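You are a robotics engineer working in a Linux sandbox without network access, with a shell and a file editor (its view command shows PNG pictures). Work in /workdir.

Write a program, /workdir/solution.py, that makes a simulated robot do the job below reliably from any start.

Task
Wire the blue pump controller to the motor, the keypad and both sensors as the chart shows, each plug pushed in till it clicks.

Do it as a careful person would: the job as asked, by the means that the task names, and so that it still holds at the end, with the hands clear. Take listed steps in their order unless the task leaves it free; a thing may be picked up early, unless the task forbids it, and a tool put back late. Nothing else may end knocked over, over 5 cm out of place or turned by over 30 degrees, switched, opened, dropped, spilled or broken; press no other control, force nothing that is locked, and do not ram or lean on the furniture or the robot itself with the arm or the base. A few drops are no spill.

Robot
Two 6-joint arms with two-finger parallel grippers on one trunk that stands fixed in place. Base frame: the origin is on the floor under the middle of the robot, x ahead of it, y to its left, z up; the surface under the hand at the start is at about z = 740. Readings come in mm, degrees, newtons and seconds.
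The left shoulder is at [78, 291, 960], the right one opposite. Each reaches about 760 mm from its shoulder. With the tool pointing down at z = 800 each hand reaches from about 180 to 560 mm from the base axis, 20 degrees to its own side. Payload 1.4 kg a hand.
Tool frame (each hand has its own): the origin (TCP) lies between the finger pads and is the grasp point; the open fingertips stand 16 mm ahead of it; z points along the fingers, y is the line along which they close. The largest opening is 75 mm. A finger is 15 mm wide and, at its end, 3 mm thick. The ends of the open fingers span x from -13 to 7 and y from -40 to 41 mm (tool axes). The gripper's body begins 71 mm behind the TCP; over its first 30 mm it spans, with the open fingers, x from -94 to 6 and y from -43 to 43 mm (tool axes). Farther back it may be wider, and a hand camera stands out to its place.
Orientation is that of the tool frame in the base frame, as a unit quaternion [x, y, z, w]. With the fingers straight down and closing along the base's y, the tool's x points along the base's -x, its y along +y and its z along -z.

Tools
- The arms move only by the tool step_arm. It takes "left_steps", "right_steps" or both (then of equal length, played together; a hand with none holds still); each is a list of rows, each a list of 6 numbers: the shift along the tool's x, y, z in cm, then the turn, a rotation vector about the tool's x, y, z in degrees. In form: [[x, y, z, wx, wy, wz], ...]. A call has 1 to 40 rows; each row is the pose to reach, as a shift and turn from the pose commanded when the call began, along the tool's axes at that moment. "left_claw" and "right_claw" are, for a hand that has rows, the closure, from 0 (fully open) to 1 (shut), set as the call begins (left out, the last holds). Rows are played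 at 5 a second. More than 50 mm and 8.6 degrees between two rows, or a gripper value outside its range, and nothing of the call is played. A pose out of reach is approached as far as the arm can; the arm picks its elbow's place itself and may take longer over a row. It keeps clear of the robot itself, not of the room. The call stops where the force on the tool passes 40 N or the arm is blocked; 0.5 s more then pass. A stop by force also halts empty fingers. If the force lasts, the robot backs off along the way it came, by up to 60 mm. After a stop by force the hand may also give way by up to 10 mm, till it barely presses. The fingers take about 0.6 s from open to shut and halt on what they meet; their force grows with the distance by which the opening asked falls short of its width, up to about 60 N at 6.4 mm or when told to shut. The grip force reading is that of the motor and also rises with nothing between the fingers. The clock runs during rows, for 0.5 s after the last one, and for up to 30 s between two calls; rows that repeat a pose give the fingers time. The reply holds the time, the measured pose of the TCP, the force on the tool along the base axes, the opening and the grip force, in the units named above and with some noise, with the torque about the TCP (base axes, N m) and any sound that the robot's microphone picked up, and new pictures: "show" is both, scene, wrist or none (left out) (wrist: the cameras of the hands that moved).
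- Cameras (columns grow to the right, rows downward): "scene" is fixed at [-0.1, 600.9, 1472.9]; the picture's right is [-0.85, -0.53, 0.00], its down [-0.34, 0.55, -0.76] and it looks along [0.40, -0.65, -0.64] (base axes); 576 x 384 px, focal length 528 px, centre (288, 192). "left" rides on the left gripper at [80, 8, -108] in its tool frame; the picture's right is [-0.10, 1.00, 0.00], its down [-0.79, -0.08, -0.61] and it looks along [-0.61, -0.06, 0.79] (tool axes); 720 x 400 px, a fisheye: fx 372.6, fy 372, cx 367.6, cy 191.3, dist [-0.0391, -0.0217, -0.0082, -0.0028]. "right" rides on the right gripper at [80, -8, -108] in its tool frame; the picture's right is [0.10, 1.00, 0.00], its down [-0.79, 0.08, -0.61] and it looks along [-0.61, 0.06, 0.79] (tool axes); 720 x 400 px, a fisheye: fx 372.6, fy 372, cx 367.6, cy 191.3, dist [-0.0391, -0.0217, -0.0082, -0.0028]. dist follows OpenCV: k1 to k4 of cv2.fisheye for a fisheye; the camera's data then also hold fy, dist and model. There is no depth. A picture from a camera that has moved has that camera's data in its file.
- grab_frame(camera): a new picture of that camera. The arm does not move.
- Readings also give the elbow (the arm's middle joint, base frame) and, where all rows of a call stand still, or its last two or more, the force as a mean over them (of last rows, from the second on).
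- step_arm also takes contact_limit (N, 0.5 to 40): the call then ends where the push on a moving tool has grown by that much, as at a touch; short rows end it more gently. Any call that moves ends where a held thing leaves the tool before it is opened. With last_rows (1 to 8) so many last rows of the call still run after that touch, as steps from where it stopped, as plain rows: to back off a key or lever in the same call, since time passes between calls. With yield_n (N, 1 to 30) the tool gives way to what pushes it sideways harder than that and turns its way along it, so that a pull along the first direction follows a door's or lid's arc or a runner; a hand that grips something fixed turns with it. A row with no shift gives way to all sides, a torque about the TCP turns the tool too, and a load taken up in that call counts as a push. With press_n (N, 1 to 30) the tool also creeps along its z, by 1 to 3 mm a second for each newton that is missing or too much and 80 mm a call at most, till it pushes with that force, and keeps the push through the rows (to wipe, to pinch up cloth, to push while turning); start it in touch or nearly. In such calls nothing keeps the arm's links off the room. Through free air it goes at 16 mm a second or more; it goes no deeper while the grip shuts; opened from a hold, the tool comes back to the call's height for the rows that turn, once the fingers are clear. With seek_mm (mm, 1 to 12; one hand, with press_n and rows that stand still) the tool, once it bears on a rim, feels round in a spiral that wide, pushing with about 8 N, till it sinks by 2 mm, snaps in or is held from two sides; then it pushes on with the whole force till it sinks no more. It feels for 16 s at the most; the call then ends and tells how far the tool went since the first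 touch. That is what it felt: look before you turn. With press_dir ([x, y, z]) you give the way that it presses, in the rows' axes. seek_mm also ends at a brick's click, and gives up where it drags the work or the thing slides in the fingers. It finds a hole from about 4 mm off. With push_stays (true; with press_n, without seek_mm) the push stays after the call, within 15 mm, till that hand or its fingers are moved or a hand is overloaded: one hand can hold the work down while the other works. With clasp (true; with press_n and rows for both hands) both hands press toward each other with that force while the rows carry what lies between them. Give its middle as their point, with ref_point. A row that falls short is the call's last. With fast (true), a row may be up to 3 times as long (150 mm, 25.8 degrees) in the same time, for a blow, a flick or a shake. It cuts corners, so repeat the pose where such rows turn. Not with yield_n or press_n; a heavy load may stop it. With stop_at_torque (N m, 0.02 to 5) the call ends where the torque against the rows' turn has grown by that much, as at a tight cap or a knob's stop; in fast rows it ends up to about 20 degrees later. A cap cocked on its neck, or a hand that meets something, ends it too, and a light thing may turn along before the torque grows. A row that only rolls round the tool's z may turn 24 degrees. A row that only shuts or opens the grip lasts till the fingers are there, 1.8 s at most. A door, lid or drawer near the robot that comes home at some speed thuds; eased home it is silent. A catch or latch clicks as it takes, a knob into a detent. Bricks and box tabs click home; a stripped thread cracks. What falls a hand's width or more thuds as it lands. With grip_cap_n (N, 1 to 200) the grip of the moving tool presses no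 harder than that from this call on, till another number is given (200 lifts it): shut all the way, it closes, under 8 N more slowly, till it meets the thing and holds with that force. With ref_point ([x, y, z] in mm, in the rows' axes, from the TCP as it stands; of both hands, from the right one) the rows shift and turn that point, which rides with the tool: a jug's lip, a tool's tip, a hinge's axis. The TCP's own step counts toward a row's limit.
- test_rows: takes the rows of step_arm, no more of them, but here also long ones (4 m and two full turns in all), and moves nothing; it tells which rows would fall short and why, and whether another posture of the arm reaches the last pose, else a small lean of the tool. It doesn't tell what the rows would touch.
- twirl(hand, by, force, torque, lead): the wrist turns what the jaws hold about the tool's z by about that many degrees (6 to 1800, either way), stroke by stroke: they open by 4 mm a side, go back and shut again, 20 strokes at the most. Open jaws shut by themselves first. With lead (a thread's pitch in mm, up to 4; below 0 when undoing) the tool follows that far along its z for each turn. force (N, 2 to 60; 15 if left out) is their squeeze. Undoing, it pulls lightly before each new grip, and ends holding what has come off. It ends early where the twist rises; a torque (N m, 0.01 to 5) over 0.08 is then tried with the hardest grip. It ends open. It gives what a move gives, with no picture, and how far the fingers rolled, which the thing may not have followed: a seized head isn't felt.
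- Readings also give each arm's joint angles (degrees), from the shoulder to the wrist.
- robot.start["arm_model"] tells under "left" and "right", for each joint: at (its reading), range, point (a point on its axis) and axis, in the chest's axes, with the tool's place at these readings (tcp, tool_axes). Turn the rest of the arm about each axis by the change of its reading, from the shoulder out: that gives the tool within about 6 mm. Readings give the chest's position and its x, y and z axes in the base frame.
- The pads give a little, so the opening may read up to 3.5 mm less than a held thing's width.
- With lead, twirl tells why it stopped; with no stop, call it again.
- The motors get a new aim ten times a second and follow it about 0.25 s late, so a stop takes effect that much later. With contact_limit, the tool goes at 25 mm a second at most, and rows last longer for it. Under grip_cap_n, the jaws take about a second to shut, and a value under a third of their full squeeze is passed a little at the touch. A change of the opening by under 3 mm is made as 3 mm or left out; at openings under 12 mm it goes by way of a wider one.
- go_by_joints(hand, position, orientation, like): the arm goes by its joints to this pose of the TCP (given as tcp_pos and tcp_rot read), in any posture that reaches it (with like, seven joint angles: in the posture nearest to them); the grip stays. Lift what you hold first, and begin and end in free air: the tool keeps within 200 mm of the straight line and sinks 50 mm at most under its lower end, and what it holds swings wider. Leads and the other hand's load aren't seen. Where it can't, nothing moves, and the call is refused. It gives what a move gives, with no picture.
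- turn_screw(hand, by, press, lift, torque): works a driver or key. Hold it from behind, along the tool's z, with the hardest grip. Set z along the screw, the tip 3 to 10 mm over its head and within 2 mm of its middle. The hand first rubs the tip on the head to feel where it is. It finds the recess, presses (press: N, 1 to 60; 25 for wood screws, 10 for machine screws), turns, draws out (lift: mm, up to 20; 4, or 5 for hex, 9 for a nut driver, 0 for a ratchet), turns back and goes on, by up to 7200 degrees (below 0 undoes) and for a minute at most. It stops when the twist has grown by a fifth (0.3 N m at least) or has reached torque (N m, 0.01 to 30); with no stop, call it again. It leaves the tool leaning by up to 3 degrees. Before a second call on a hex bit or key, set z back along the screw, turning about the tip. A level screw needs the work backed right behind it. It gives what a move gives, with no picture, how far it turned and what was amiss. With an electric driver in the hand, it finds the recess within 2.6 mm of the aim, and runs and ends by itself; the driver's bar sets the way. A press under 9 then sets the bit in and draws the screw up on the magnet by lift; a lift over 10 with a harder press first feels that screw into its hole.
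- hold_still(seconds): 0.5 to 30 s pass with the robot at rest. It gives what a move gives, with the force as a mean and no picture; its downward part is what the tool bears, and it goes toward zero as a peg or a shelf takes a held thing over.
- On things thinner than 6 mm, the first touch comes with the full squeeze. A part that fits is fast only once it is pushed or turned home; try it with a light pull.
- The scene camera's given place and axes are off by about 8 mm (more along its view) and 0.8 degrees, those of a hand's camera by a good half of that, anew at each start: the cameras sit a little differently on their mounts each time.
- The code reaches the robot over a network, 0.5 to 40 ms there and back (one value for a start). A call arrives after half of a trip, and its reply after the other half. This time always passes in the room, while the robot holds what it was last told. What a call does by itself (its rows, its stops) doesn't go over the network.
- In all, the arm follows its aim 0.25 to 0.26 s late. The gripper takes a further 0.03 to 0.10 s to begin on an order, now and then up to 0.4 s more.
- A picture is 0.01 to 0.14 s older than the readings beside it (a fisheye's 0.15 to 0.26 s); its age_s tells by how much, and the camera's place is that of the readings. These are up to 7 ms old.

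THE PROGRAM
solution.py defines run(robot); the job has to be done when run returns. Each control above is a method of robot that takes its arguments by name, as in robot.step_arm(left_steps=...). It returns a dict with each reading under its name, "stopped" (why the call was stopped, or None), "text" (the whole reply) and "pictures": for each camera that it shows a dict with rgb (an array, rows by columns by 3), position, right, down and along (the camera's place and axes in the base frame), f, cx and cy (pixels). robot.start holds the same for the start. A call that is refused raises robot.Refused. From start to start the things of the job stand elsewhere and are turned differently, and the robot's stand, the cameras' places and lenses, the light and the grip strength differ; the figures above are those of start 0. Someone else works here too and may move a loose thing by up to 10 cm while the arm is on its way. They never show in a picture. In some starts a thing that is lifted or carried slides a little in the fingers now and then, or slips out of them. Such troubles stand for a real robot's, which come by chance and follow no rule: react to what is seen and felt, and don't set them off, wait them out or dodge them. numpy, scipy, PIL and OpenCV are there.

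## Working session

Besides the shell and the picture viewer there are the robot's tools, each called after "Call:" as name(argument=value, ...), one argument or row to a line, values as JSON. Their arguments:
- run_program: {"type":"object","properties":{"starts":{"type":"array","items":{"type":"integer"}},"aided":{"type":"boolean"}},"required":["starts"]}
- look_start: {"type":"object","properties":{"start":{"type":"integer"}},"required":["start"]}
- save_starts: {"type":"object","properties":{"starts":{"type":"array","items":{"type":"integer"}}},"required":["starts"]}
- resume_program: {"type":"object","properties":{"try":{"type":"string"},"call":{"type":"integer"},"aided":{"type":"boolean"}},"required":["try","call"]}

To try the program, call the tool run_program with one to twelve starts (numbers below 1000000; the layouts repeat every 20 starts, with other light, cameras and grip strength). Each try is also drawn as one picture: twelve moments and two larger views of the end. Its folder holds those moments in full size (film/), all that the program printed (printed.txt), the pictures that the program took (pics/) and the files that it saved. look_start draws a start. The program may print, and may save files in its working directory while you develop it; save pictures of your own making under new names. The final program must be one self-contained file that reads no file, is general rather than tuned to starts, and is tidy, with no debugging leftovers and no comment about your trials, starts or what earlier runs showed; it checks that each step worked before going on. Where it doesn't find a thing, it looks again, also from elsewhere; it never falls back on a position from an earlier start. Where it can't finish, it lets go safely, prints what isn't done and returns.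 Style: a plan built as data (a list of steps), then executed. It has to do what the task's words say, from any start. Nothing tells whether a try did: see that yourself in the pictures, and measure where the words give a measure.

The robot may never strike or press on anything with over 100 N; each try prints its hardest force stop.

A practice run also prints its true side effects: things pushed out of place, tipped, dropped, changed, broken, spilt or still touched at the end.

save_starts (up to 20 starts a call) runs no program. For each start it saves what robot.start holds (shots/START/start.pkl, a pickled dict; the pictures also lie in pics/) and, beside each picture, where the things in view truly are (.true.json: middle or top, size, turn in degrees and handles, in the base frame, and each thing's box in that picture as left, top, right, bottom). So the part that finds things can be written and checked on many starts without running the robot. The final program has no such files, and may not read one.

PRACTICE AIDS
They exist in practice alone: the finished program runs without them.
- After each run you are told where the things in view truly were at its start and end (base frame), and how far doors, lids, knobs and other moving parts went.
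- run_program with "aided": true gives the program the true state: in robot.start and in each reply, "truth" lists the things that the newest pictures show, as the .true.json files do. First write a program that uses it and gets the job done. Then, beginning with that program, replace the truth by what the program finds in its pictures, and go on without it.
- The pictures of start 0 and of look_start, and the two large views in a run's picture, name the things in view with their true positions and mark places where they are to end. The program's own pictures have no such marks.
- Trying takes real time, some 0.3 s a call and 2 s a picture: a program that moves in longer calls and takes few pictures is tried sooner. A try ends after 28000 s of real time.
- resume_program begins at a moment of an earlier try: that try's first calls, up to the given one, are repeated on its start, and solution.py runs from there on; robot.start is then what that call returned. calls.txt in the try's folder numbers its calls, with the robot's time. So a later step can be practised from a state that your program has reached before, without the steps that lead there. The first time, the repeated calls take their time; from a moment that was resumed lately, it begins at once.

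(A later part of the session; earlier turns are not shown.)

```bash
cd /workdir && cat src/f_job.py src/g_plan.py
```

```text
# ---------------------------------------------------------------- the work

TRAVEL = TABLE + 110            # of the empty hand
CARRY = TABLE + 80              # of the hand with a plug
LEANS = (35, 30, 40, 26)        # of the hand while it holds a plug level for its socket
CLEARANCES = (20, 14, 10)       # by how much the fingers open wider than the plug
LEANING_GRASPS = sorted(product(CLEARANCES, LEANS, (0, 8, -8, 15, -15), (0, 12, -12, 22, -22)),     # with roll and skew
                        key=lambda way: -way[0] / 3 + LEANS.index(way[1]) / 2 + abs(way[2]) / 3 + abs(way[3]) / 5)
SURVEY_VIEWS = ((130, 150, 890, 0, 33), (90, 250, 835, 0, 35), (80, 130, 850, -45, 25),    # before the controller,
                (90, 40, 830, 0, 38), (100, 20, 850, 30, 25))                              # beside it, z, yaw, lean
APPROACH = ((60, 50, 25), (30, 0, 12), (12, 0, 0))      # of the plug's nose before its socket, beside it and over it
AIMS = ((0, 0), (0, 0), (0, 1.3), (0, -1.3), (1.3, 0), (-1.3, 0))      # beside and over the socket's middle
SAG = 0.5                       # by which the arm falls short in height on its last small steps
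ENTRIES = ((14, 0), (18, 0), (18, 5), (18, -5))         # force and roll of the pushes that get the nose in
STROKES = ((18, 0, 0), (22, 0, 0), (28, 0, 0),          # force, pitch and yaw of those that get the plug home
           (28, 2, 0), (28, -2, 0), (28, 0, 1.5), (28, 0, -1.5), (31, 4, 0), (31, -4, 0))
SEATING = 22                    # force of the push that follows the click
PULLS = (8, 14, 20, 26)
SNUG = (1.5, 0.3, 1.2, 0.4, 1.5, 0.4)       # how far a held plug may be from where it was taken
SLID = (5, 0.3, 5, 0.4, 12, 0.4)            # and after it has slid
SURE = 1.75                     # score of a plug that was seen well
ASIDE = 205.0                   # so far before the devices a plug is clear of the cords of the inner leads
SOCKET_VIEWS = ((70, 65, 12), (70, 65, 25), (60, 45, 35))       # of the tool before a socket, over it, and its lean


def lifted(T, height):
    return shift(z=max(height - T[2, 3], 0)) @ T


def view_of(x, y):
    """The tool's pose from which its camera looks down on a place of the mat."""
    lean = np.interp(x, (250, 450), (-10, 10))
    return hand_pose(x - 30 - 3 * lean, y, TABLE + 150, 0, lean)


@dataclass
class Hold:
    """A plug between an arm's fingers."""
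    arm: Arm
    colour: str
    taken: np.ndarray           # its pose in the tool's frame, as it was taken
    grip: np.ndarray            # and as it was last seen
    device: str = None          # at whose socket it is
    clicked: bool = False

    @property
    def pose(self):
        return self.arm.tool @ self.grip

    @property
    def gap(self):
        """By how much the fingers stand wider than the plug."""
        lead = LEADS[self.colour]
        return self.arm.opening - abs(self.grip[1, 1:3]) @ (lead.width, lead.height)

    @property
    def is_lost(self):
        return self.gap < -4

    @property
    def wide(self):
        """The opening that frees the plug."""
        return LEADS[self.colour].width + 12

    def tool(self, T):
        """The tool's pose that puts the plug at T."""
        return T @ inverse(self.grip)

    def lowered(self, tool):
        """A pose of the tool, brought down till the plug or the hand is just over the mat."""
        points = np.vstack([hand_shape(self.arm, self.wide), apply(self.grip, plug_corners(self.colour))])
        return shift(z=TABLE + 1.3 - apply(tool, points)[:, 2].min()) @ tool

    def releases(self, T):
        """The tool's poses from which the plug comes to lie flat at T.
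        One that is held by its top and bottom is let go tilted, so that it topples."""
        rolls = (35, -35, 145, -145) if abs(self.grip[1, 2]) > 0.7 else (0,)
        tools = [self.tool(T @ turn(x=roll)) for roll in rolls]
        return [self.lowered(tool) for tool in tools if tool[2, 2] < 0]


class Job:
    def __init__(self, robot):
        self.robot = robot
        self.arms = {side: Arm(robot, side) for side in ("left", "right")}
        self.survey = Survey(list(self.arms.values()))
        self.mounted = set()        # sides whose camera has been measured on the hand
        self.calibrated = set()     # and whose arm has been measured against the devices
        self.loose = []             # the other plugs that were last seen on the mat
        self.mat = None
        self.hold = None
        self.fetches = Counter()    # how often a plug has been fetched for each socket
        self.home_marks = {}        # how far each plug seemed to stand out once it was home

    # ------------------------------------------------------------ getting about

    @property
    def controller(self):
        return self.survey.device("controller")

    def travel(self, arm, T, **options):
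        """Goes to T over the top of everything."""
        height = CARRY if self.hold else TRAVEL
        ends = [lifted(U, height) for U in (arm.tool, T) if U[2, 3] < height - 5]
        return arm.move(*ends, T, **options)

    def park(self, side):
        arm = self.arms[side]
        T = hand_pose(290, arm.sign * 380, TABLE + 220, 0, 10)
        if np.linalg.norm(arm.miss(T)[:3]) > 40:
            self.travel(arm, T)
        if arm.adrift:
            arm.restate()

    def use(self, arm):
        """Gives an arm, with the other one out of its way."""
        self.park("left" if arm.side == "right" else "right")
        return arm

    def arm_for(self, colour):
        """The arm on whose side of the controller a lead's device stands."""
        side = "left" if self.survey.device(CHART[colour])[1, 3] > self.controller[1, 3] else "right"
        if CHART[colour] not in self.survey.found or side not in self.calibrated:
            raise Trouble(f"the {CHART[colour]} hasn't been found")
        return self.arms[side]

    def inward(self, device, colour):
        """1 where a lead's other socket is to the left of the one in this device, else -1."""
        return self.arm_for(colour).sign * (1 if device == "controller" else -1)

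    def look(self, arm, picture):
        held = [apply(self.hold.pose, plug_corners(self.hold.colour, -4))] if self.hold else []
        before = arm.tool  # dev
        shares = self.survey.refine(arm, picture, held)
        print("look", {k[:4]: round(v, 2) for k, v in shares.items()}, arm.tool[:3, 3] - before[:3, 3])  # dev
        return shares

    # ------------------------------------------------------------ finding things

    def learn_devices(self, side):
        """Finds the devices on one side, and calibrates that side's arm against them."""
        arm = self.use(self.arms[side])
        if side in self.mounted or self.survey.fit_mount(arm, Picture(self.robot.start["pictures"][side])):
            self.mounted.add(side)
        for x, y in product((390, 320), (120, 10, 230, -100)):
            picture = self.travel(arm, hand_pose(x, arm.sign * y, TABLE + 150, 0, 33), look=True)
            if side in self.mounted or self.survey.fit_mount(arm, picture):
                self.mounted.add(side)
                if self.survey.discover(arm, picture):
                    self.look(arm, picture)
                    break
        else:
            raise Trouble("the controller wasn't found")
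        for back, beside, z, yaw, lean in SURVEY_VIEWS:
            T = hand_pose(self.controller[0, 3] - back, self.controller[1, 3] + arm.sign * beside, z, arm.sign * yaw, lean)
            if arm.reaches(T):
                picture = arm.move(T, look=True)
                if len(self.survey.found) < len(DEVICES):
                    self.survey.discover(arm, picture)
                self.look(arm, picture)
        self.calibrated.add(side)
        print({name: self.survey.state[self.survey.parts[name]] for name in self.survey.found}, arm.error)  # dev

    def find_remaining_devices(self):
        """Looks from other places while a device is missing."""
        for side, back, beside in product(sorted(self.calibrated), (160, 220, 110), (140, 210)):
            arm = self.arms[side]
            T = hand_pose(self.controller[0, 3] - back, self.controller[1, 3] + arm.sign * beside, TABLE + 130, 0, 38)
            if len(self.survey.found) < len(DEVICES) and arm.reaches(T):
                picture = self.travel(self.use(arm), T, look=True)
                self.survey.discover(arm, picture)
                self.look(arm, picture)
        if len(self.survey.found) < len(DEVICES):
            raise Trouble("not found: " + ", ".join(sorted(set(DEVICES) - self.survey.found)))

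    def plugs_in(self, arm, picture):
        """The loose plugs that a picture shows."""
        eye = arm.camera[:3, 3]
        seats = [self.survey.seat(name, colour)[:3, 3] for name, colour in self.survey.occupied]
        return [plug for colour in LEADS if self.loose_ends(colour)
                for plug in find_plugs(picture, arm.camera, colour, self.controller[0, 3])
                if all(np.linalg.norm(np.cross(seat - eye, unit(plug.place - eye))) > 14 for seat in seats)]

    def loose_ends(self, colour):
        return 2 - sum(colour == other for _, other in self.survey.occupied)

    def search(self, colour):
        """Looks over the mat until it has seen a lead's loose plugs."""
        arm, (front, middle) = self.use(self.arm_for(colour)), self.controller[:2, 3]
        self.loose, self.mat, plugs = [], MatMap(self.controller), []
        for beside in (100, -50, 250, -200, 380):
            for T in (view_of(front - back, middle + arm.sign * beside) for back in (100, 220)):
                if arm.reaches(T):
                    picture = self.travel(arm, T, opening=FULL_OPENING, look=True)
                    self.look(arm, picture)
                    self.loose = distinct(self.loose + self.plugs_in(arm, picture))
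                    self.mat.update(arm, picture, self.loose)
            print("seen", [(p.colour, p.place[:2].round(), round(heading(p.pose)), round(roll_of(p.pose)), round(p.score, 2)) for p in self.loose])  # dev
            plugs = [plug for plug in self.loose if plug.colour == colour][:self.loose_ends(colour)]
            if sum(plug.score > SURE for plug in plugs) == self.loose_ends(colour):
                break
        if not plugs:
            raise Trouble(f"no loose {colour} plug was found")
        return [plug for plug in plugs if plug.score > SURE] or plugs

    def find(self, device, colour, laid=None):
        """The loose plug that was laid at a pose, or else the one that gets to a device without its cord
        crossing itself."""
        plugs = self.search(colour)
        if laid is None:
            way = sum(plug.pose[:3, 0] for plug in plugs)
            chosen = min(plugs, key=lambda plug: self.inward(device, colour) * np.cross(way, plug.place)[2])
        else:
            chosen = min(plugs, key=lambda plug: np.linalg.norm(plug.place - laid[:3, 3]))
        self.loose = [plug for plug in self.loose if plug is not chosen]
        return chosen

    # ------------------------------------------------------------ taking a plug

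    def obstacles(self):
        return fixed_obstacles(self.survey) + [plug_obstacle(plug.colour, plug.pose) for plug in self.loose]

    def leaning_grasps(self, colour, T, obstacles, spare=0.0, plain=False):
        """The grasps with which a plug at T can go into either of its sockets, the best first."""
        arm = self.arm_for(colour)
        seats = [self.survey.seat(name, colour) for name in (CHART[colour], "controller")]
        rolled = roll_of(T)
        for clearance, lean, roll, skew in LEANING_GRASPS:
            opening = LEADS[colour].width + clearance + PAD_LENGTH * np.radians(abs(skew))
            grasp = Grasp(arm, opening, lean, GRIP_BACK, roll + rolled - np.clip(rolled, -20, 20), skew)
            if (not (plain and (roll or skew)) and grasp.fits(T, obstacles, spare)
                    and arm.reaches(*(seat @ inverse(grasp.grip(T)) for seat in seats))):
                yield grasp

    def distance(self, T):
        """How far a pose is before the row of devices."""
        return -(inverse(self.controller) @ T)[0, 3]

    def free_spot(self, hold, near, distances=None):
        """The tool's pose that lays a held plug close to `near`, where it can be taken well; or None.
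        A springy cord undoes a turn, so the plug is turned as little as can be. It takes the lead's other
        plug along when it is drawn lengthwise, but only in part when it is moved sideways."""
        colour, arm, way = hold.colour, hold.arm, level(near)[:2, 0]
        hand, body = hand_shape(arm, hold.wide), solid(plug_corners(colour))
        others = [plug_obstacle(plug.colour, plug.pose) for plug in self.loose if plug.colour != colour]
        others += fixed_obstacles(self.survey)
        least, most = distances or (70, max(self.distance(near), 160))
        steps, turns = np.arange(-144, 145, 12), sorted(range(-120, 121, 30), key=abs)
        moves = sorted(np.array(list(product(steps, steps))), key=lambda move: np.hypot(*move) - 0.4 * way @ move)
        for twist, plain, move in product(turns, (True, False), moves):
            T = lying_pose(colour, near[:2, 3] + move, heading(near) + twist)
            if abs(heading(T)) > 125 or not least <= self.distance(T) <= most or not self.mat.is_bare(colour, T):
                continue
            drawn = way * (way @ move)
            obstacles = others + [plug_obstacle(colour, shift(*drawn + share * (move - drawn)) @ plug.pose)
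                                  for plug in self.loose if plug.colour == colour for share in (0, 0.5)]
            for tool in hold.releases(T) if is_clear(apply(T, body), obstacles, 12) else ():
                if (is_clear(apply(tool, hand), obstacles)
                        and arm.reaches(tool, shift(z=60) @ tool, opening=hold.wide, elbow=EASY_ELBOW)
                        and any(self.leaning_grasps(colour, T, obstacles, 3, plain))):
                    return tool
        return None

    def upright_grasp(self, plug, near, distances):
        """A grasp from above with which a plug can be laid out close to `near`."""
        colour, T, obstacles = plug.colour, plug.pose, self.obstacles()
        arms = sorted((self.arms[side] for side in self.calibrated), key=lambda arm: arm is not self.arm_for(colour))
        for roll, arm, skew in product((0, 12, -12, 22, -22), arms, (0, 180)):
            grasps = [Grasp(arm, LEADS[colour].width + clearance, 0, back, roll, skew)
                      for clearance, back in product(CLEARANCES, (0, 8, -8))]
            grasps.sort(key=lambda grasp: self.mat.cord_under(grasp, T))
            grasp = next((grasp for grasp in grasps if grasp.fits(T, obstacles)), None)
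            if grasp and self.free_spot(Hold(arm, colour, grasp.grip(T), grasp.grip(T)), near, distances) is not None:
                return grasp
        raise Trouble(f"no hand has room at the {colour} plug")
< truncated lines 278-323 >
...hold.arm.mount), hold.taken, spread, span, 2.0)
            for spread, span in ((SNUG, 10), (SLID, 25)))
        print("grip", round(share, 2), to_vector(inverse(hold.taken) @ grip), round(slid_share, 2), to_vector(inverse(hold.taken) @ slid), hold.arm.opening, apply(inverse(grip), (0, 0, 0)))  # dev
        if slid_share > share + 0.12:
            hold.taken, grip, share = slid, slid, slid_share
        if share < 0.3 or hold.is_lost or hold.gap > 2:
            raise Trouble(f"the {hold.colour} plug isn't seen between the fingers")
        hold.grip = grip

    def set_down(self, near, distances=None):
        """Lays the held plug on a free spot close to `near`, or else below the hand. Gives its pose."""
        hold, arm = self.hold, self.hold.arm
        tool = self.free_spot(hold, near, distances)
        if tool is None:
            tool = hold.lowered(shift(x=min(self.distance(hold.pose) - 110, 0)) @ arm.tool)
        print("set down", (tool @ hold.grip)[:3, 3], round(heading(tool @ hold.grip)), round(roll_of(tool @ hold.grip)))  # dev
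        self.travel(arm, shift(z=10) @ tool, step=20)
        arm.move(tool, step=6)
        self.let_go()
        return tool @ hold.grip

    def let_go(self):
        """Opens the fingers and draws them up, along their faces."""
        hold, arm, self.hold = self.hold, self.hold.arm, None
        if hold.device:
            self.survey.occupied.add((hold.device, hold.colour))
        arm.send([arm.joints] * 4, opening=hold.wide)
        arm.move(arm.tool @ shift(*35 * unit(arm.tool[2, :3] * (1, 0, 1))), step=12)

    def lay_out(self, plug, near, distances=None):
        """Moves a plug to a free spot close to `near`, and gives its pose there."""
        grasp = self.upright_grasp(plug, near, distances)
        self.home_in(plug, grasp, 45)
        self.pick(plug, grasp if grasp.fits(plug.pose, self.obstacles(), -2) else self.upright_grasp(plug, near, distances))
        return self.set_down(near, distances)

    def fetch(self, device, colour):
        """Takes the plug for a socket with the leaning hand. Where that can't be done, it lays the plug out first.
        One that keeps failing, or that its cord twists over again, is laid before the socket for a fresh start."""
        self.fetches[device, colour] += 1
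        laid, stubborn = None, self.fetches[device, colour] % 3 == 0
        for last in (False, False, True):
            plug = self.find(device, colour, laid)
            grasp = None if stubborn else next(self.leaning_grasps(colour, plug.pose, self.obstacles()), None)
            if grasp:
                self.home_in(plug, grasp, 45)
                for grasp in self.leaning_grasps(colour, plug.pose, self.obstacles()):
                    if last or not self.mat.cord_under(grasp, plug.pose):
                        return self.pick(plug, grasp)
            if not last:
                stubborn |= laid is not None and abs(roll_of(plug.pose)) > 45
                laid = self.lay_out(plug, self.survey.socket(device, colour) @ shift(x=-130) if stubborn else plug.pose)
                stubborn = False
        raise Trouble(f"the {colour} plug couldn't be laid out")

    def put_aside(self, colour):
        """Gets a lead's loose plug out from where the cords of the inner leads will lie."""
        sign = self.arm_for(colour).sign
        near = self.controller @ shift(-ASIDE - 25, sign * 120) @ turn(z=-sign * 90)
        for last in (False, False, True):
            plug = self.find("controller", colour)
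            if self.distance(plug.pose) > ASIDE - 15 * last:
                return
            if not last:
                self.lay_out(plug, near, (ASIDE + 5, ASIDE + 40))
        raise Trouble(f"the {colour} plug doesn't stay aside")

    # ------------------------------------------------------------ plugging it in

    def aim(self, device, gap, beside=0.0, over=0.0, roll=0.0, pitch=0.0, yaw=0.0):
        """The tool's pose that holds the plug's nose so far before its socket."""
        hold = self.hold
        nose = self.survey.socket(device, hold.colour) @ shift(-gap, beside, over) @ turn(roll, pitch, yaw)
        return hold.tool(nose @ shift(-LEADS[hold.colour].nose - PLUG_LENGTH / 2))

    def nose(self):
        """Where the readings put the held plug's nose: inside its socket, beside its middle and over it."""
        hold = self.hold
        mouth = self.survey.socket(hold.device, hold.colour)
        return apply(inverse(mouth) @ hold.pose, (PLUG_LENGTH / 2 + LEADS[hold.colour].nose, 0, 0))

    def check_grip(self, device):
        """Makes sure that the pads have enough of the held plug, and that the hand has room once it is home."""
        hold = self.hold
        back, _, over = inverse(hold.grip)[:3, 3]
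        hand = apply(hold.tool(self.survey.seat(device, hold.colour)), hand_shape(hold.arm, hold.arm.opening))
        print("room", round(min(o.spare(hand) for o in fixed_obstacles(self.survey)), 1))  # dev
        if back < -14 or over > 16 or not is_clear(hand, fixed_obstacles(self.survey), -3):
            raise Trouble(f"the {hold.colour} plug has slid in the fingers")

    def line_up(self, device, views):
        """Brings the held plug before its socket, measuring both at each stop. It comes from the side of
        the lead's other socket, so that the other plug stays on that side and not under this one."""
        arm, side = self.hold.arm, self.inward(device, self.hold.colour)
        for gap, beside, over in views:
            T = self.aim(device, gap, side * beside, over)
            picture = arm.move(T, step=30 if beside else 10, look=True)
            print("lined", arm.miss(T), arm.force)  # dev
            if np.linalg.norm(arm.miss(T)[:3]) > 12:
                raise Trouble(f"the {self.hold.colour} plug is held back")
            self.look(arm, picture)
            self.measure_grip(picture)
            self.check_grip(device)

    def feed(self, device, offset):
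        """Slides the plug's nose up to its socket, and lightly against it."""
        hold = self.hold
        hold.device = device
        for gap in (6, 3, 0, -3, -3, -3):
            hold.arm.move(shift(z=SAG) @ self.aim(device, gap, *offset), step=3)
            depth, astray = self.nose()[0], np.linalg.norm(self.nose()[1:] - offset)
            print("feed", gap, self.nose(), to_vector(inverse(self.survey.seat(device, hold.colour)) @ hold.pose)[3:], truth(hold.arm, hold))  # dev
            if gap < 0 and (astray < 1 or depth > 2):
                break
        if astray > 5 or hold.is_lost:
            raise Trouble(f"the {hold.colour} plug hasn't got to its socket")

    def commands_for(self, gap, forces, *aim):
        """Joint commands with which the held plug, so far before its socket, pushes along its axis with these forces."""
        hold, arm = self.hold, self.hold.arm
        joints = arm.joints_for(self.aim(hold.device, gap, *aim), arm.true_joints)
        if joints is None:
            raise Trouble(f"the {arm.side} arm doesn't reach the {hold.device}")
        nose = apply(hold.grip, (PLUG_LENGTH / 2 + LEADS[hold.colour].nose, 0, 0))
        way = self.survey.seat(hold.device, hold.colour)[:3, 0]
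        return [joints - arm.error + arm.windup(joints, nose, way * force) for force in forces]

    def stroke(self, peak, *aim):
        """One short push along the socket's axis. Gives whether the plug has clicked."""
        hold, crest = self.hold, [peak] * 2 if peak < 24 else [peak / 2 + 5, peak, peak / 2 + 5]
        try:
            hold.arm.send(self.commands_for(-self.nose()[0] - 1, [5, 10, *crest, 10, 6, 3, 0, 0], *aim), fast=True)
        finally:
            hold.clicked |= hold.arm.reply.get("heard") in ("snap", "click")
            print("stroke", peak, aim, self.nose(), to_vector(inverse(self.survey.seat(hold.device, hold.colour)) @ hold.pose)[3:], hold.arm.reply.get("heard"), hold.arm.opening, truth(hold.arm, hold))  # dev
        return hold.clicked

    def push_home(self, offset):
        """Pushes ever harder. It twists a plug that catches at the socket's mouth and rocks one that binds
        inside. Gives whether it clicked."""
        for peak, roll in ENTRIES:
            if self.stroke(peak, *offset, roll):
                return True
            if self.nose()[0] > 3.5:
                return any(self.stroke(force, *offset, roll, *tilt) for force, *tilt in STROKES)
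        return False

    def withdraw(self):
        """Draws the held plug out of its socket, pulling ever harder."""
        hold = self.hold
        for pull in PULLS:
            pulling = self.commands_for(-self.nose()[0], (-pull / 2, -pull, -pull)) if self.nose()[0] > 0 else []
            hold.arm.send(pulling + self.commands_for(20, (0, 0)), fast=True)
            print("pull", pull, self.nose(), hold.arm.opening, truth(hold.arm, hold))  # dev
            if self.nose()[0] < -8:
                hold.device = None
                return
        raise Trouble(f"the {hold.colour} plug is stuck in the {hold.device}")

    def insert(self, device):
        """Puts the held plug into its socket, aiming a little differently each time it doesn't go in."""
        views = APPROACH
        for offset in AIMS:
            self.line_up(device, views)
            self.feed(device, offset)
            if self.push_home(offset):
                self.stroke(SEATING, *offset)
                return self.let_go()
            self.withdraw()
            views = APPROACH[1:]
        raise Trouble(f"the {self.hold.colour} plug doesn't go into the {device}")

    def protrusion(self, device, colour):
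        """How far a plug stands out of its socket, or None where it isn't seen there."""
        arm = self.use(self.arm_for(colour))
        for back, over, lean in SOCKET_VIEWS:
            view = self.survey.socket(device, colour) @ hand_pose(-back, 0, over, 0, lean)
            if arm.reaches(view):
                picture = self.travel(arm, view, opening=FULL_OPENING, look=True)
                self.look(arm, picture)
                score, out = fit_seated(picture, arm.camera, colour, self.survey.seat(device, colour))
                print("check", device, colour, round(score, 2), round(out, 2))  # dev
                if score > 0.85:
                    return out
        return None

    def press_again(self, device, colour, out):
        """Takes hold of a plug that stands so far out of its socket, and pushes it home."""
        arm, T = self.arm_for(colour), self.survey.seat(device, colour) @ shift(x=-out)
        grasp = Grasp(arm, LEADS[colour].width + 12, LEANS[0], GRIP_BACK)
        tool = T @ inverse(grasp.grip(lying_pose(colour, (0, 0), 0)))
        self.travel(arm, shift(z=30) @ tool, opening=grasp.opening)
        arm.move(tool, step=6)
        arm.settle(tool, 2.5)
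        arm.hold(4, opening=0)
        grip = squared(inverse(arm.tool) @ T)
        self.hold = Hold(arm, colour, grip, grip, device)
        for force, *tilt in STROKES[:5] if abs(self.hold.gap + 1) < 2 else ():
            if self.stroke(force, 0, 0, 0, *tilt):
                break
        self.let_go()

    def is_home(self, device, colour):
        """Looks whether a plug is in its socket, and presses it once more where it has come out a little."""
        mark = self.home_marks.get((device, colour), np.inf)
        out = self.protrusion(device, colour)
        if out is not None and out > min(mark + 1.2, 2.0):
            self.press_again(device, colour, out)
            out = self.protrusion(device, colour)
        if out is None:
            self.survey.occupied.discard((device, colour))
            return False
        if out > 3:
            raise Trouble(f"the {colour} plug stands {out:.0f} mm out of the {device}")
        self.home_marks[device, colour] = out
        return True

    def connect(self, device, colour):
        """Plugs a lead into a device, unless it is seen to be home there."""
        if (device, colour) in self.survey.occupied and self.is_home(device, colour):
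            return
        self.fetch(device, colour)
        self.insert(device)
        if not self.is_home(device, colour):
            raise Trouble(f"the {colour} plug hasn't stayed in the {device}")

    def make_safe(self):
        """Frees the hands after a step has failed."""
        hold = self.hold
        if hold and not hold.is_lost and not (hold.clicked and self.nose()[0] > 5):
            try:
                if hold.device:
                    self.withdraw()
                self.set_down(hold.pose)
            except Trouble as trouble:
                print(f"Letting go where the plug is: {trouble}")
        if self.hold:
            self.let_go()
        for side, arm in self.arms.items():
            if arm.adrift:
                self.park(side)


# ---------------------------------------------------------------- the plan

CHART = {"yellow": "keypad", "blue": "pressure sensor", "red": "motor", "white": "flow sensor"}
OUTER_LEADS, INNER_LEADS = ("white", "red"), ("blue", "yellow")
ATTEMPTS = 5


@dataclass
class Step:
    goal: str
    action: object
    arguments: tuple


def make_plan():
    """The outer leads are closed last, so that no plug has to be fetched from under a fixed cord."""
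    def plug_in(colour, name):
        return Step(f"plug the {colour} lead into the {name}", Job.connect, (name, colour))

    sides = ("left", "right")
    plan = [Step(f"find the devices with the {side} hand", Job.learn_devices, (side,)) for side in sides]
    plan += [Step("find all five devices", Job.find_remaining_devices, ())]
    for colour in OUTER_LEADS:
        plan += [plug_in(colour, CHART[colour]), Step(f"put the other {colour} plug aside", Job.put_aside, (colour,))]
    for colour in INNER_LEADS:
        plan += [plug_in(colour, CHART[colour]), plug_in(colour, "controller")]
    plan += [plug_in(colour, "controller") for colour in reversed(OUTER_LEADS)]
    plan += [Step(f"see that the {colour} plug is home in the {name}", Job.connect, (name, colour))
             for colour in ("white", "blue", "yellow", "red") for name in (CHART[colour], "controller")]
    return plan + [Step(f"take the {side} hand clear", Job.park, (side,)) for side in sides]


def carry_out(job, step):
    """Tries a step until it works. Gives whether it did."""
    print("STEP", step.goal)  # dev
    for _ in range(ATTEMPTS):
        try:
            job.make_safe()
            step.action(job, *step.arguments)
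            return True
        except (Trouble, job.robot.Refused) as trouble:
            print(f"Couldn't {step.goal}: {trouble}")
    return False


def run(robot):
    job, undone = Job(robot), {}
    for step in make_plan():
        if carry_out(job, step):
            undone.pop((step.action, step.arguments), None)
        else:
            undone.setdefault((step.action, step.arguments), step.goal)
    print("Not done: " + "; ".join(undone.values()) if undone else "All four leads are plugged in.")
```

```bash
cd /workdir && sed -n 275,326p src/f_job.py; cat src/z_dev.py | head -160
```

```text
            if grasp and self.free_spot(Hold(arm, colour, grasp.grip(T), grasp.grip(T)), near, distances) is not None:
                return grasp
        raise Trouble(f"no hand has room at the {colour} plug")

    def home_in(self, plug, grasp, above):
        """Looks at a plug from so far above a grasp, and corrects its pose."""
        arm, colour, T = self.use(grasp.arm), plug.colour, grasp.tool(plug.pose, above)
        near = np.linalg.norm(arm.miss(T)[:3]) < 40
        picture = (Arm.move if near else self.travel)(arm, T, opening=grasp.opening, look=True)
        self.look(arm, picture)
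        T, share, body = fit_lying(picture, arm.camera, colour, plug.place, heading(plug.pose), 20, 2.0)
        print("hover", round(share, 2), round(body, 2), to_vector(inverse(plug.pose) @ T), T[:3, 3], round(heading(T)), round(roll_of(T)))  # dev
        if share < 0.75 and min(share, body) < 0.5:     # glare can hide its colour, but not its rim
            raise Trouble(f"the {colour} plug isn't where it was seen")
        self.mat.update(arm, picture, [*self.loose, Plug(colour, T, share)])
        plug.pose = lying_pose(colour, T[:3, 3], heading(T), roll_of(T) * (abs(roll_of(T)) > 10))
        dump(self, plug)  # dev

    def pick(self, plug, grasp):
        """Takes a plug that the hand hovers over, and lifts it."""
        arm, colour = grasp.arm, plug.colour
        print("pick", colour, plug.place, round(heading(plug.pose)), arm.side, grasp.opening, grasp.lean, grasp.back, grasp.roll, grasp.skew)  # dev
        self.home_in(plug, grasp, 20)
        if not grasp.has_room(plug.pose, fixed_obstacles(self.survey), -4):
            raise Trouble(f"the hand has no room at the {colour} plug")
        arm.settle(grasp.tool(plug.pose, 20), 4)
        arm.move(grasp.tool(plug.pose), step=6)
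        arm.settle(grasp.tool(plug.pose), 2.5)
        if grasp.roll:      # the lower fingertip lets the hand farther down once it has come in
            narrow = replace(grasp, opening=LEADS[colour].width + 5)
            arm.hold(2, opening=narrow.opening)
            arm.move(narrow.tool(plug.pose), step=6)
        print("miss", arm.miss(grasp.tool(plug.pose)), arm.force)  # dev
        arm.hold(4, opening=0)
        rolls = (0,) if grasp.lean else (0, np.copysign(90, roll_of(plug.pose)))
        grips = [squared(inverse(arm.tool) @ level(plug.pose) @ turn(x=grasp.roll + roll)) for roll in rolls]
        hold = min((Hold(arm, colour, grip, grip) for grip in grips), key=lambda hold: abs(hold.gap + 1))
        if not -2.3 < hold.gap < (-0.25 if grasp.lean else 2):
            opening = arm.opening
            arm.hold(3, opening=grasp.opening)
            raise Trouble(f"the fingers shut to {opening:.1f} mm on the {colour} plug")
        self.hold = hold
        self.measure_grip(arm.move(grasp.tool(plug.pose, CARRY - arm.tool[2, 3]), step=15, look=True))

    def measure_grip(self, picture):
        """Finds how the plug sits between the fingers."""
        hold = self.hold
        (grip, share), (slid, slid_share) = (
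            fit_plug(picture, hold.colour, inverse(hold.arm.mount), hold.taken, spread, span, 2.0)
            for spread, span in ((SNUG, 10), (SLID, 25)))
        print("grip", round(share, 2), to_vector(inverse(hold.taken) @ grip), round(slid_share, 2), to_vector(inverse(hold.taken) @ slid), hold.arm.opening, apply(inverse(grip), (0, 0, 0)))  # dev
        if slid_share > share + 0.12:


# ---- development only
import pickle as _pickle, os as _os, traceback as _tb, builtins as _bi
np.set_printoptions(precision=2, suppress=True, linewidth=200)
_REPLAY = None


class _Logged:
    def __init__(self, robot, log):
        self._robot, self.Refused, self.log, self.start = robot, robot.Refused, log, log[0][2]

    def __getattr__(self, name):
        def call(**k):
            reply = getattr(self._robot, name)(**k)
            self.log.append((name, k, reply))
            _snap(len(self.log) - 1)
            return reply
        return call


_JOB, _STATES, _STEP = [None], {}, [0]


def _snap(n):
    pass


def _state(job):
    s = job.survey
    return _pickle.loads(_pickle.dumps(dict(
        survey={k: getattr(s, k) for k in ("state", "covariance", "found", "occupied", "last_joints")},
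        arms={h: {k: getattr(a, k) for k in ("command", "joints", "play", "error", "mount", "adrift", "opening")} for h, a in job.arms.items()},
        job={k: getattr(job, k) for k in ("mounted", "home_marks")})))


def _old_state(folder, log):
    class Stop(BaseException):
        pass
    class R:
        Refused = KeyError
        start, n = log[0][2], 0
        def __getattr__(self, name):
            def call(**k):
                if R.n + 1 >= len(log):
                    raise Stop
                R.n += 1
                return log[R.n][2]
            return call
    src = open(folder + "/solution.py").read()
    g = {"__name__": "__main__"}
    exec(src, g)
    g["print"] = lambda *a: None
    g["dump"] = lambda *a: None
    job = g["Job"](R())
    keep = [None]
    send = g["Arm"].send
    def watched(self, *a, **k):
        keep[0] = _state(job)
        return send(self, *a, **k)
    g["Arm"].send = watched
    try:
        for i, step in enumerate(g["make_plan"]()):
            g["carry_out"](job, step)
    except Stop:
        return keep[0], step.goal


def truth(arm, hold):
    c = [t for t in arm.reply.get("truth", []) if t["name"] == hold.colour + " plug"]
    if not c:
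        return ""
    t = min(c, key=lambda t: np.linalg.norm(np.array(t["centre"]) - hold.pose[:3, 3]))
    return t["centre"], t["yaw"], t["tilt"]


_N = [0]


def dump(job, plug):
    m = job.mat
    im = np.dstack([m.cords * 255, m.bare * 120 + m.cords * 255, m.cords * 255]).clip(0, 255).astype(np.uint8)
    for p, col in [(q, (255, 128, 0)) for q in job.loose] + [(plug, (0, 0, 255))]:
        c = apply(inverse(m.frame), plug_hull(p.colour, p.pose, 0))[:, :2] / CELL
        cv2.polylines(im, [cv2.convexHull(c.round().astype(np.int32))], True, col)
    cv2.imwrite(f"map{_N[0]():03d}.png", im.transpose(1, 0, 2)[::-1, ::-1])


_FAULTS = {}
_push, _check, _line, _feed = Job.push_home, Job.check_grip, Job.line_up, Job.feed


def _fault(job, kind, device):
    key = (job.hold.colour, device)
    if _FAULTS.get(key) == kind:
        del _FAULTS[key]
        print("FAULT", kind, key)
        return True


def _push2(self, offset):
    return self.stroke(14, *offset) if _fault(self, "nopush", self.hold.device) else _push(self, offset)


def _check2(self, device):
    if _fault(self, "slid", device):
        raise Trouble("test slide")
    if self.distance(self.hold.pose) < 45 and _fault(self, "drop near", device):
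        self.hold.arm.hold(4, opening=40)
        self.hold.arm.hold(4, opening=0)
        return
    if _fault(self, "drop far", device):
        self.hold.arm.hold(4, opening=40)
        self.hold.arm.hold(4, opening=0)
        return
    _check(self, device)


def _feed2(self, device, offset):
    if _fault(self, "miss", device):
        self.hold.grip = self.hold.grip @ shift(z=-5)
    _feed(self, device, offset)


Job.push_home, Job.check_grip, Job.feed = _push2, _check2, _feed2
_run = run


def run(robot):
    global print
    log = _pickle.load(open(_REPLAY[0] + "/log.pkl", "rb"))[:_REPLAY[1] + 1] if _REPLAY else [("start", {}, robot.start)]
    logged = _Logged(robot, log)
    _N[0] = lambda: len(log) - 1
    out = open("out.txt", "w")
    def print(*a):
        _bi.print(f"[{len(log) - 1}]", *a, file=out, flush=True)
        if str(a[0]).startswith(("Couldn't", "Not done", "All four", "Letting", "Traceback")):
            _bi.print(f"[{len(log) - 1}]", *a)
    try:
        if _REPLAY:
            state, goal = _old_state(_REPLAY[0], log)
            job = Job(logged)
            vars(job.survey).update(state["survey"])
            vars(job).update(state["job"], calibrated={"left", "right"})
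            for h, a in job.arms.items():
                vars(a).update(state["arms"][h])
            plan = make_plan()
            plan = plan[[s.goal for s in plan].index(goal):][:_REPLAY[2]]
            for step in plan:
                carry_out(job, step)
        else:
            _run(logged)
    except Exception:
        print(_tb.format_exc())
    _pickle.dump(log, open("log.pkl", "wb"))
```

Call:
run_program(
  starts=[29,47,63,50],
  aided=true,
)

```text
start 29: the program ran to its end; ended at 570 s after 205 calls; force stops 0; side effects: none; picture: runs/033_start29/film.png
truly, at the start (base frame, mm): red lead middle [288.0, 289.0, 742.0]; red plug middle [299.0, 156.0, 748.0], turned -166.0 degrees; red plug middle [342.0, 167.0, 748.0], turned -166.0 degrees; yellow lead middle [457.0, 249.0, 743.0]; yellow plug middle [421.0, 146.0, 747.0], turned 173.0 degrees; yellow plug middle [465.0, 141.0, 747.0], turned 173.0 degrees; blue lead middle [383.0, -61.0, 743.0]; blue plug middle [397.0, 45.0, 747.0], turned -19.0 degrees; blue plug middle [438.0, 30.0, 747.0], turned -19.0 degrees; white lead middle [237.0, -95.0, 735.0]; white plug middle [300.0, 21.0, 747.0], turned -38.0 degrees; white plug middle [334.0, -7.0, 747.0], turned -38.0 degrees
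truly, at the end (base frame, mm): red lead middle [420.0, 266.0, 762.0]; red plug middle [525.0, 124.0, 785.0], turned -90.0 degrees; red plug middle [525.0, 410.0, 785.0], turned -90.0 degrees; yellow lead middle [424.0, 231.0, 763.0]; yellow plug middle [526.0, 172.0, 785.0], turned -90.0 degrees; yellow plug middle [525.0, 290.0, 784.0], turned -90.0 degrees; blue lead middle [424.0, -31.0, 763.0]; blue plug middle [524.0, 28.0, 785.0], turned -90.0 degrees; blue plug middle [524.0, -90.0, 785.0], turned -90.0 degrees; white lead middle [420.0, -67.0, 764.0]; white plug middle [524.0, 76.0, 785.0], turned -90.0 degrees; white plug middle [524.0, -210.0, 785.0], turned -90.0 degrees
[205] All four leads are plugged in.

start 47: the program ran to its end; ended at 688 s after 241 calls; force stops 1, the hardest at 40 N; side effects: none; picture: runs/033_start47/film.png
truly, at the start (base frame, mm): red lead middle [316.0, 14.0, 742.0]; red plug middle [381.0, -102.0, 748.0], turned -142.0 degrees; red plug middle [415.0, -75.0, 748.0], turned -142.0 degrees; yellow lead middle [347.0, 188.0, 743.0]; yellow plug middle [360.0, 80.0, 747.0], turned -162.0 degrees; yellow plug middle [402.0, 94.0, 747.0], turned -162.0 degrees; blue lead middle [431.0, -362.0, 743.0]; blue plug middle [404.0, -258.0, 747.0], turned 3.0 degrees; blue plug middle [448.0, -256.0, 747.0], turned 3.0 degrees; white lead middle [347.0, -301.0, 742.0]; white plug middle [369.0, -177.0, 747.0], turned -8.0 degrees; white plug middle [413.0, -183.0, 747.0], turned -8.0 degrees
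truly, at the end (base frame, mm): red lead middle [369.0, 116.0, 762.0]; red plug middle [475.0, -26.0, 784.0], turned -90.0 degrees; red plug middle [475.0, 260.0, 785.0], turned -90.0 degrees; yellow lead middle [374.0, 81.0, 763.0]; yellow plug middle [475.0, 22.0, 785.0], turned -90.0 degrees; yellow plug middle [476.0, 140.0, 785.0], turned -90.0 degrees; blue lead middle [374.0, -181.0, 763.0]; blue plug middle [474.0, -122.0, 785.0], turned -90.0 degrees; blue plug middle [474.0, -240.0, 785.0], turned -90.0 degrees; white lead middle [371.0, -211.0, 763.0]; white plug middle [474.0, -74.0, 785.0], turned -90.0 degrees; white plug middle [474.0, -360.0, 785.0], turned -90.0 degrees
[160] Couldn't plug the yellow lead into the controller: the left arm stopped short: stopped in row 2 (left hand): the force on the tool passed its limit at 40 N (the readings are from after the stop); the commanded pose is now the measured one
[241] All four leads are plugged in.

start 63: the program ran to its end; ended at 676 s after 248 calls; force stops 0; side effects: none; picture: runs/033_start63/film.png
truly, at the start (base frame, mm): red lead middle [222.0, 62.0, 742.0]; red plug middle [240.0, -69.0, 748.0], turned -163.0 degrees; red plug middle [282.0, -56.0, 748.0], turned -163.0 degrees; yellow lead middle [459.0, 254.0, 743.0]; yellow plug middle [406.0, 165.0, 747.0], turned 150.0 degrees; yellow plug middle [445.0, 143.0, 747.0], turned 150.0 degrees; blue lead middle [447.0, -107.0, 743.0]; blue plug middle [417.0, -4.0, 747.0], turned 4.0 degrees; blue plug middle [461.0, 0.0, 747.0], turned 4.0 degrees; white lead middle [219.0, -272.0, 742.0]; white plug middle [252.0, -144.0, 747.0], turned -24.0 degrees; white plug middle [292.0, -162.0, 747.0], turned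 -24.0 degrees
truly, at the end (base frame, mm): red lead middle [370.0, 117.0, 761.0]; red plug middle [475.0, -26.0, 785.0], turned -91.0 degrees; red plug middle [475.0, 260.0, 785.0], turned -90.0 degrees; yellow lead middle [385.0, 85.0, 764.0]; yellow plug middle [475.0, 140.0, 785.0], turned -90.0 degrees; yellow plug middle [475.0, 22.0, 784.0], turned -90.0 degrees; blue lead middle [374.0, -181.0, 764.0]; blue plug middle [474.0, -122.0, 785.0], turned -90.0 degrees; blue plug middle [474.0, -240.0, 785.0], turned -90.0 degrees; white lead middle [370.0, -217.0, 763.0]; white plug middle [474.0, -74.0, 785.0], turned -90.0 degrees; white plug middle [474.0, -360.0, 785.0], turned -90.0 degrees
[126] Couldn't plug the yellow lead into the keypad: the yellow plug has slid in the fingers
[132] Couldn't plug the yellow lead into the keypad: no hand has room at the yellow plug
[134] Couldn't plug the yellow lead into the keypad: no hand has room at the yellow plug
[136] Couldn't plug the yellow lead into the keypad: no hand has room at the yellow plug
[138] Couldn't plug the yellow lead into the keypad: no hand has room at the yellow plug
[223] Couldn't see that the yellow plug is home in the keypad: the fingers shut to 0.0 mm on the yellow plug
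[248] All four leads are plugged in.

start 50: the program ran to its end; ended at 567 s after 206 calls; force stops 0; side effects: none; picture: runs/033_start50/film.png
truly, at the start (base frame, mm): red lead middle [254.0, 175.0, 742.0]; red plug middle [239.0, 43.0, 748.0], turned -177.0 degrees; red plug middle [283.0, 45.0, 748.0], turned -177.0 degrees; yellow lead middle [420.0, 154.0, 743.0]; yellow plug middle [387.0, 50.0, 747.0], turned 174.0 degrees; yellow plug middle [431.0, 46.0, 747.0], turned 174.0 degrees; blue lead middle [400.0, -220.0, 743.0]; blue plug middle [380.0, -115.0, 747.0], turned -1.0 degrees; blue plug middle [424.0, -116.0, 747.0], turned -1.0 degrees; white lead middle [254.0, -221.0, 742.0]; white plug middle [258.0, -90.0, 747.0], turned -11.0 degrees; white plug middle [301.0, -98.0, 747.0], turned -11.0 degrees; wiring chart middle [719.0, -31.0, 873.0], turned -94.0 degrees
truly, at the end (base frame, mm): red lead middle [369.0, 116.0, 762.0]; red plug middle [475.0, -26.0, 784.0], turned -90.0 degrees; red plug middle [475.0, 260.0, 785.0], turned -90.0 degrees; yellow lead middle [374.0, 81.0, 763.0]; yellow plug middle [476.0, 22.0, 785.0], turned -90.0 degrees; yellow plug middle [476.0, 140.0, 785.0], turned -90.0 degrees; blue lead middle [374.0, -182.0, 763.0]; blue plug middle [474.0, -122.0, 785.0], turned -90.0 degrees; blue plug middle [474.0, -240.0, 785.0], turned -90.0 degrees; white lead middle [369.0, -217.0, 763.0]; white plug middle [474.0, -74.0, 785.0], turned -90.0 degrees; white plug middle [473.0, -360.0, 785.0], turned -90.0 degrees
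[206] All four leads are plugged in.
```

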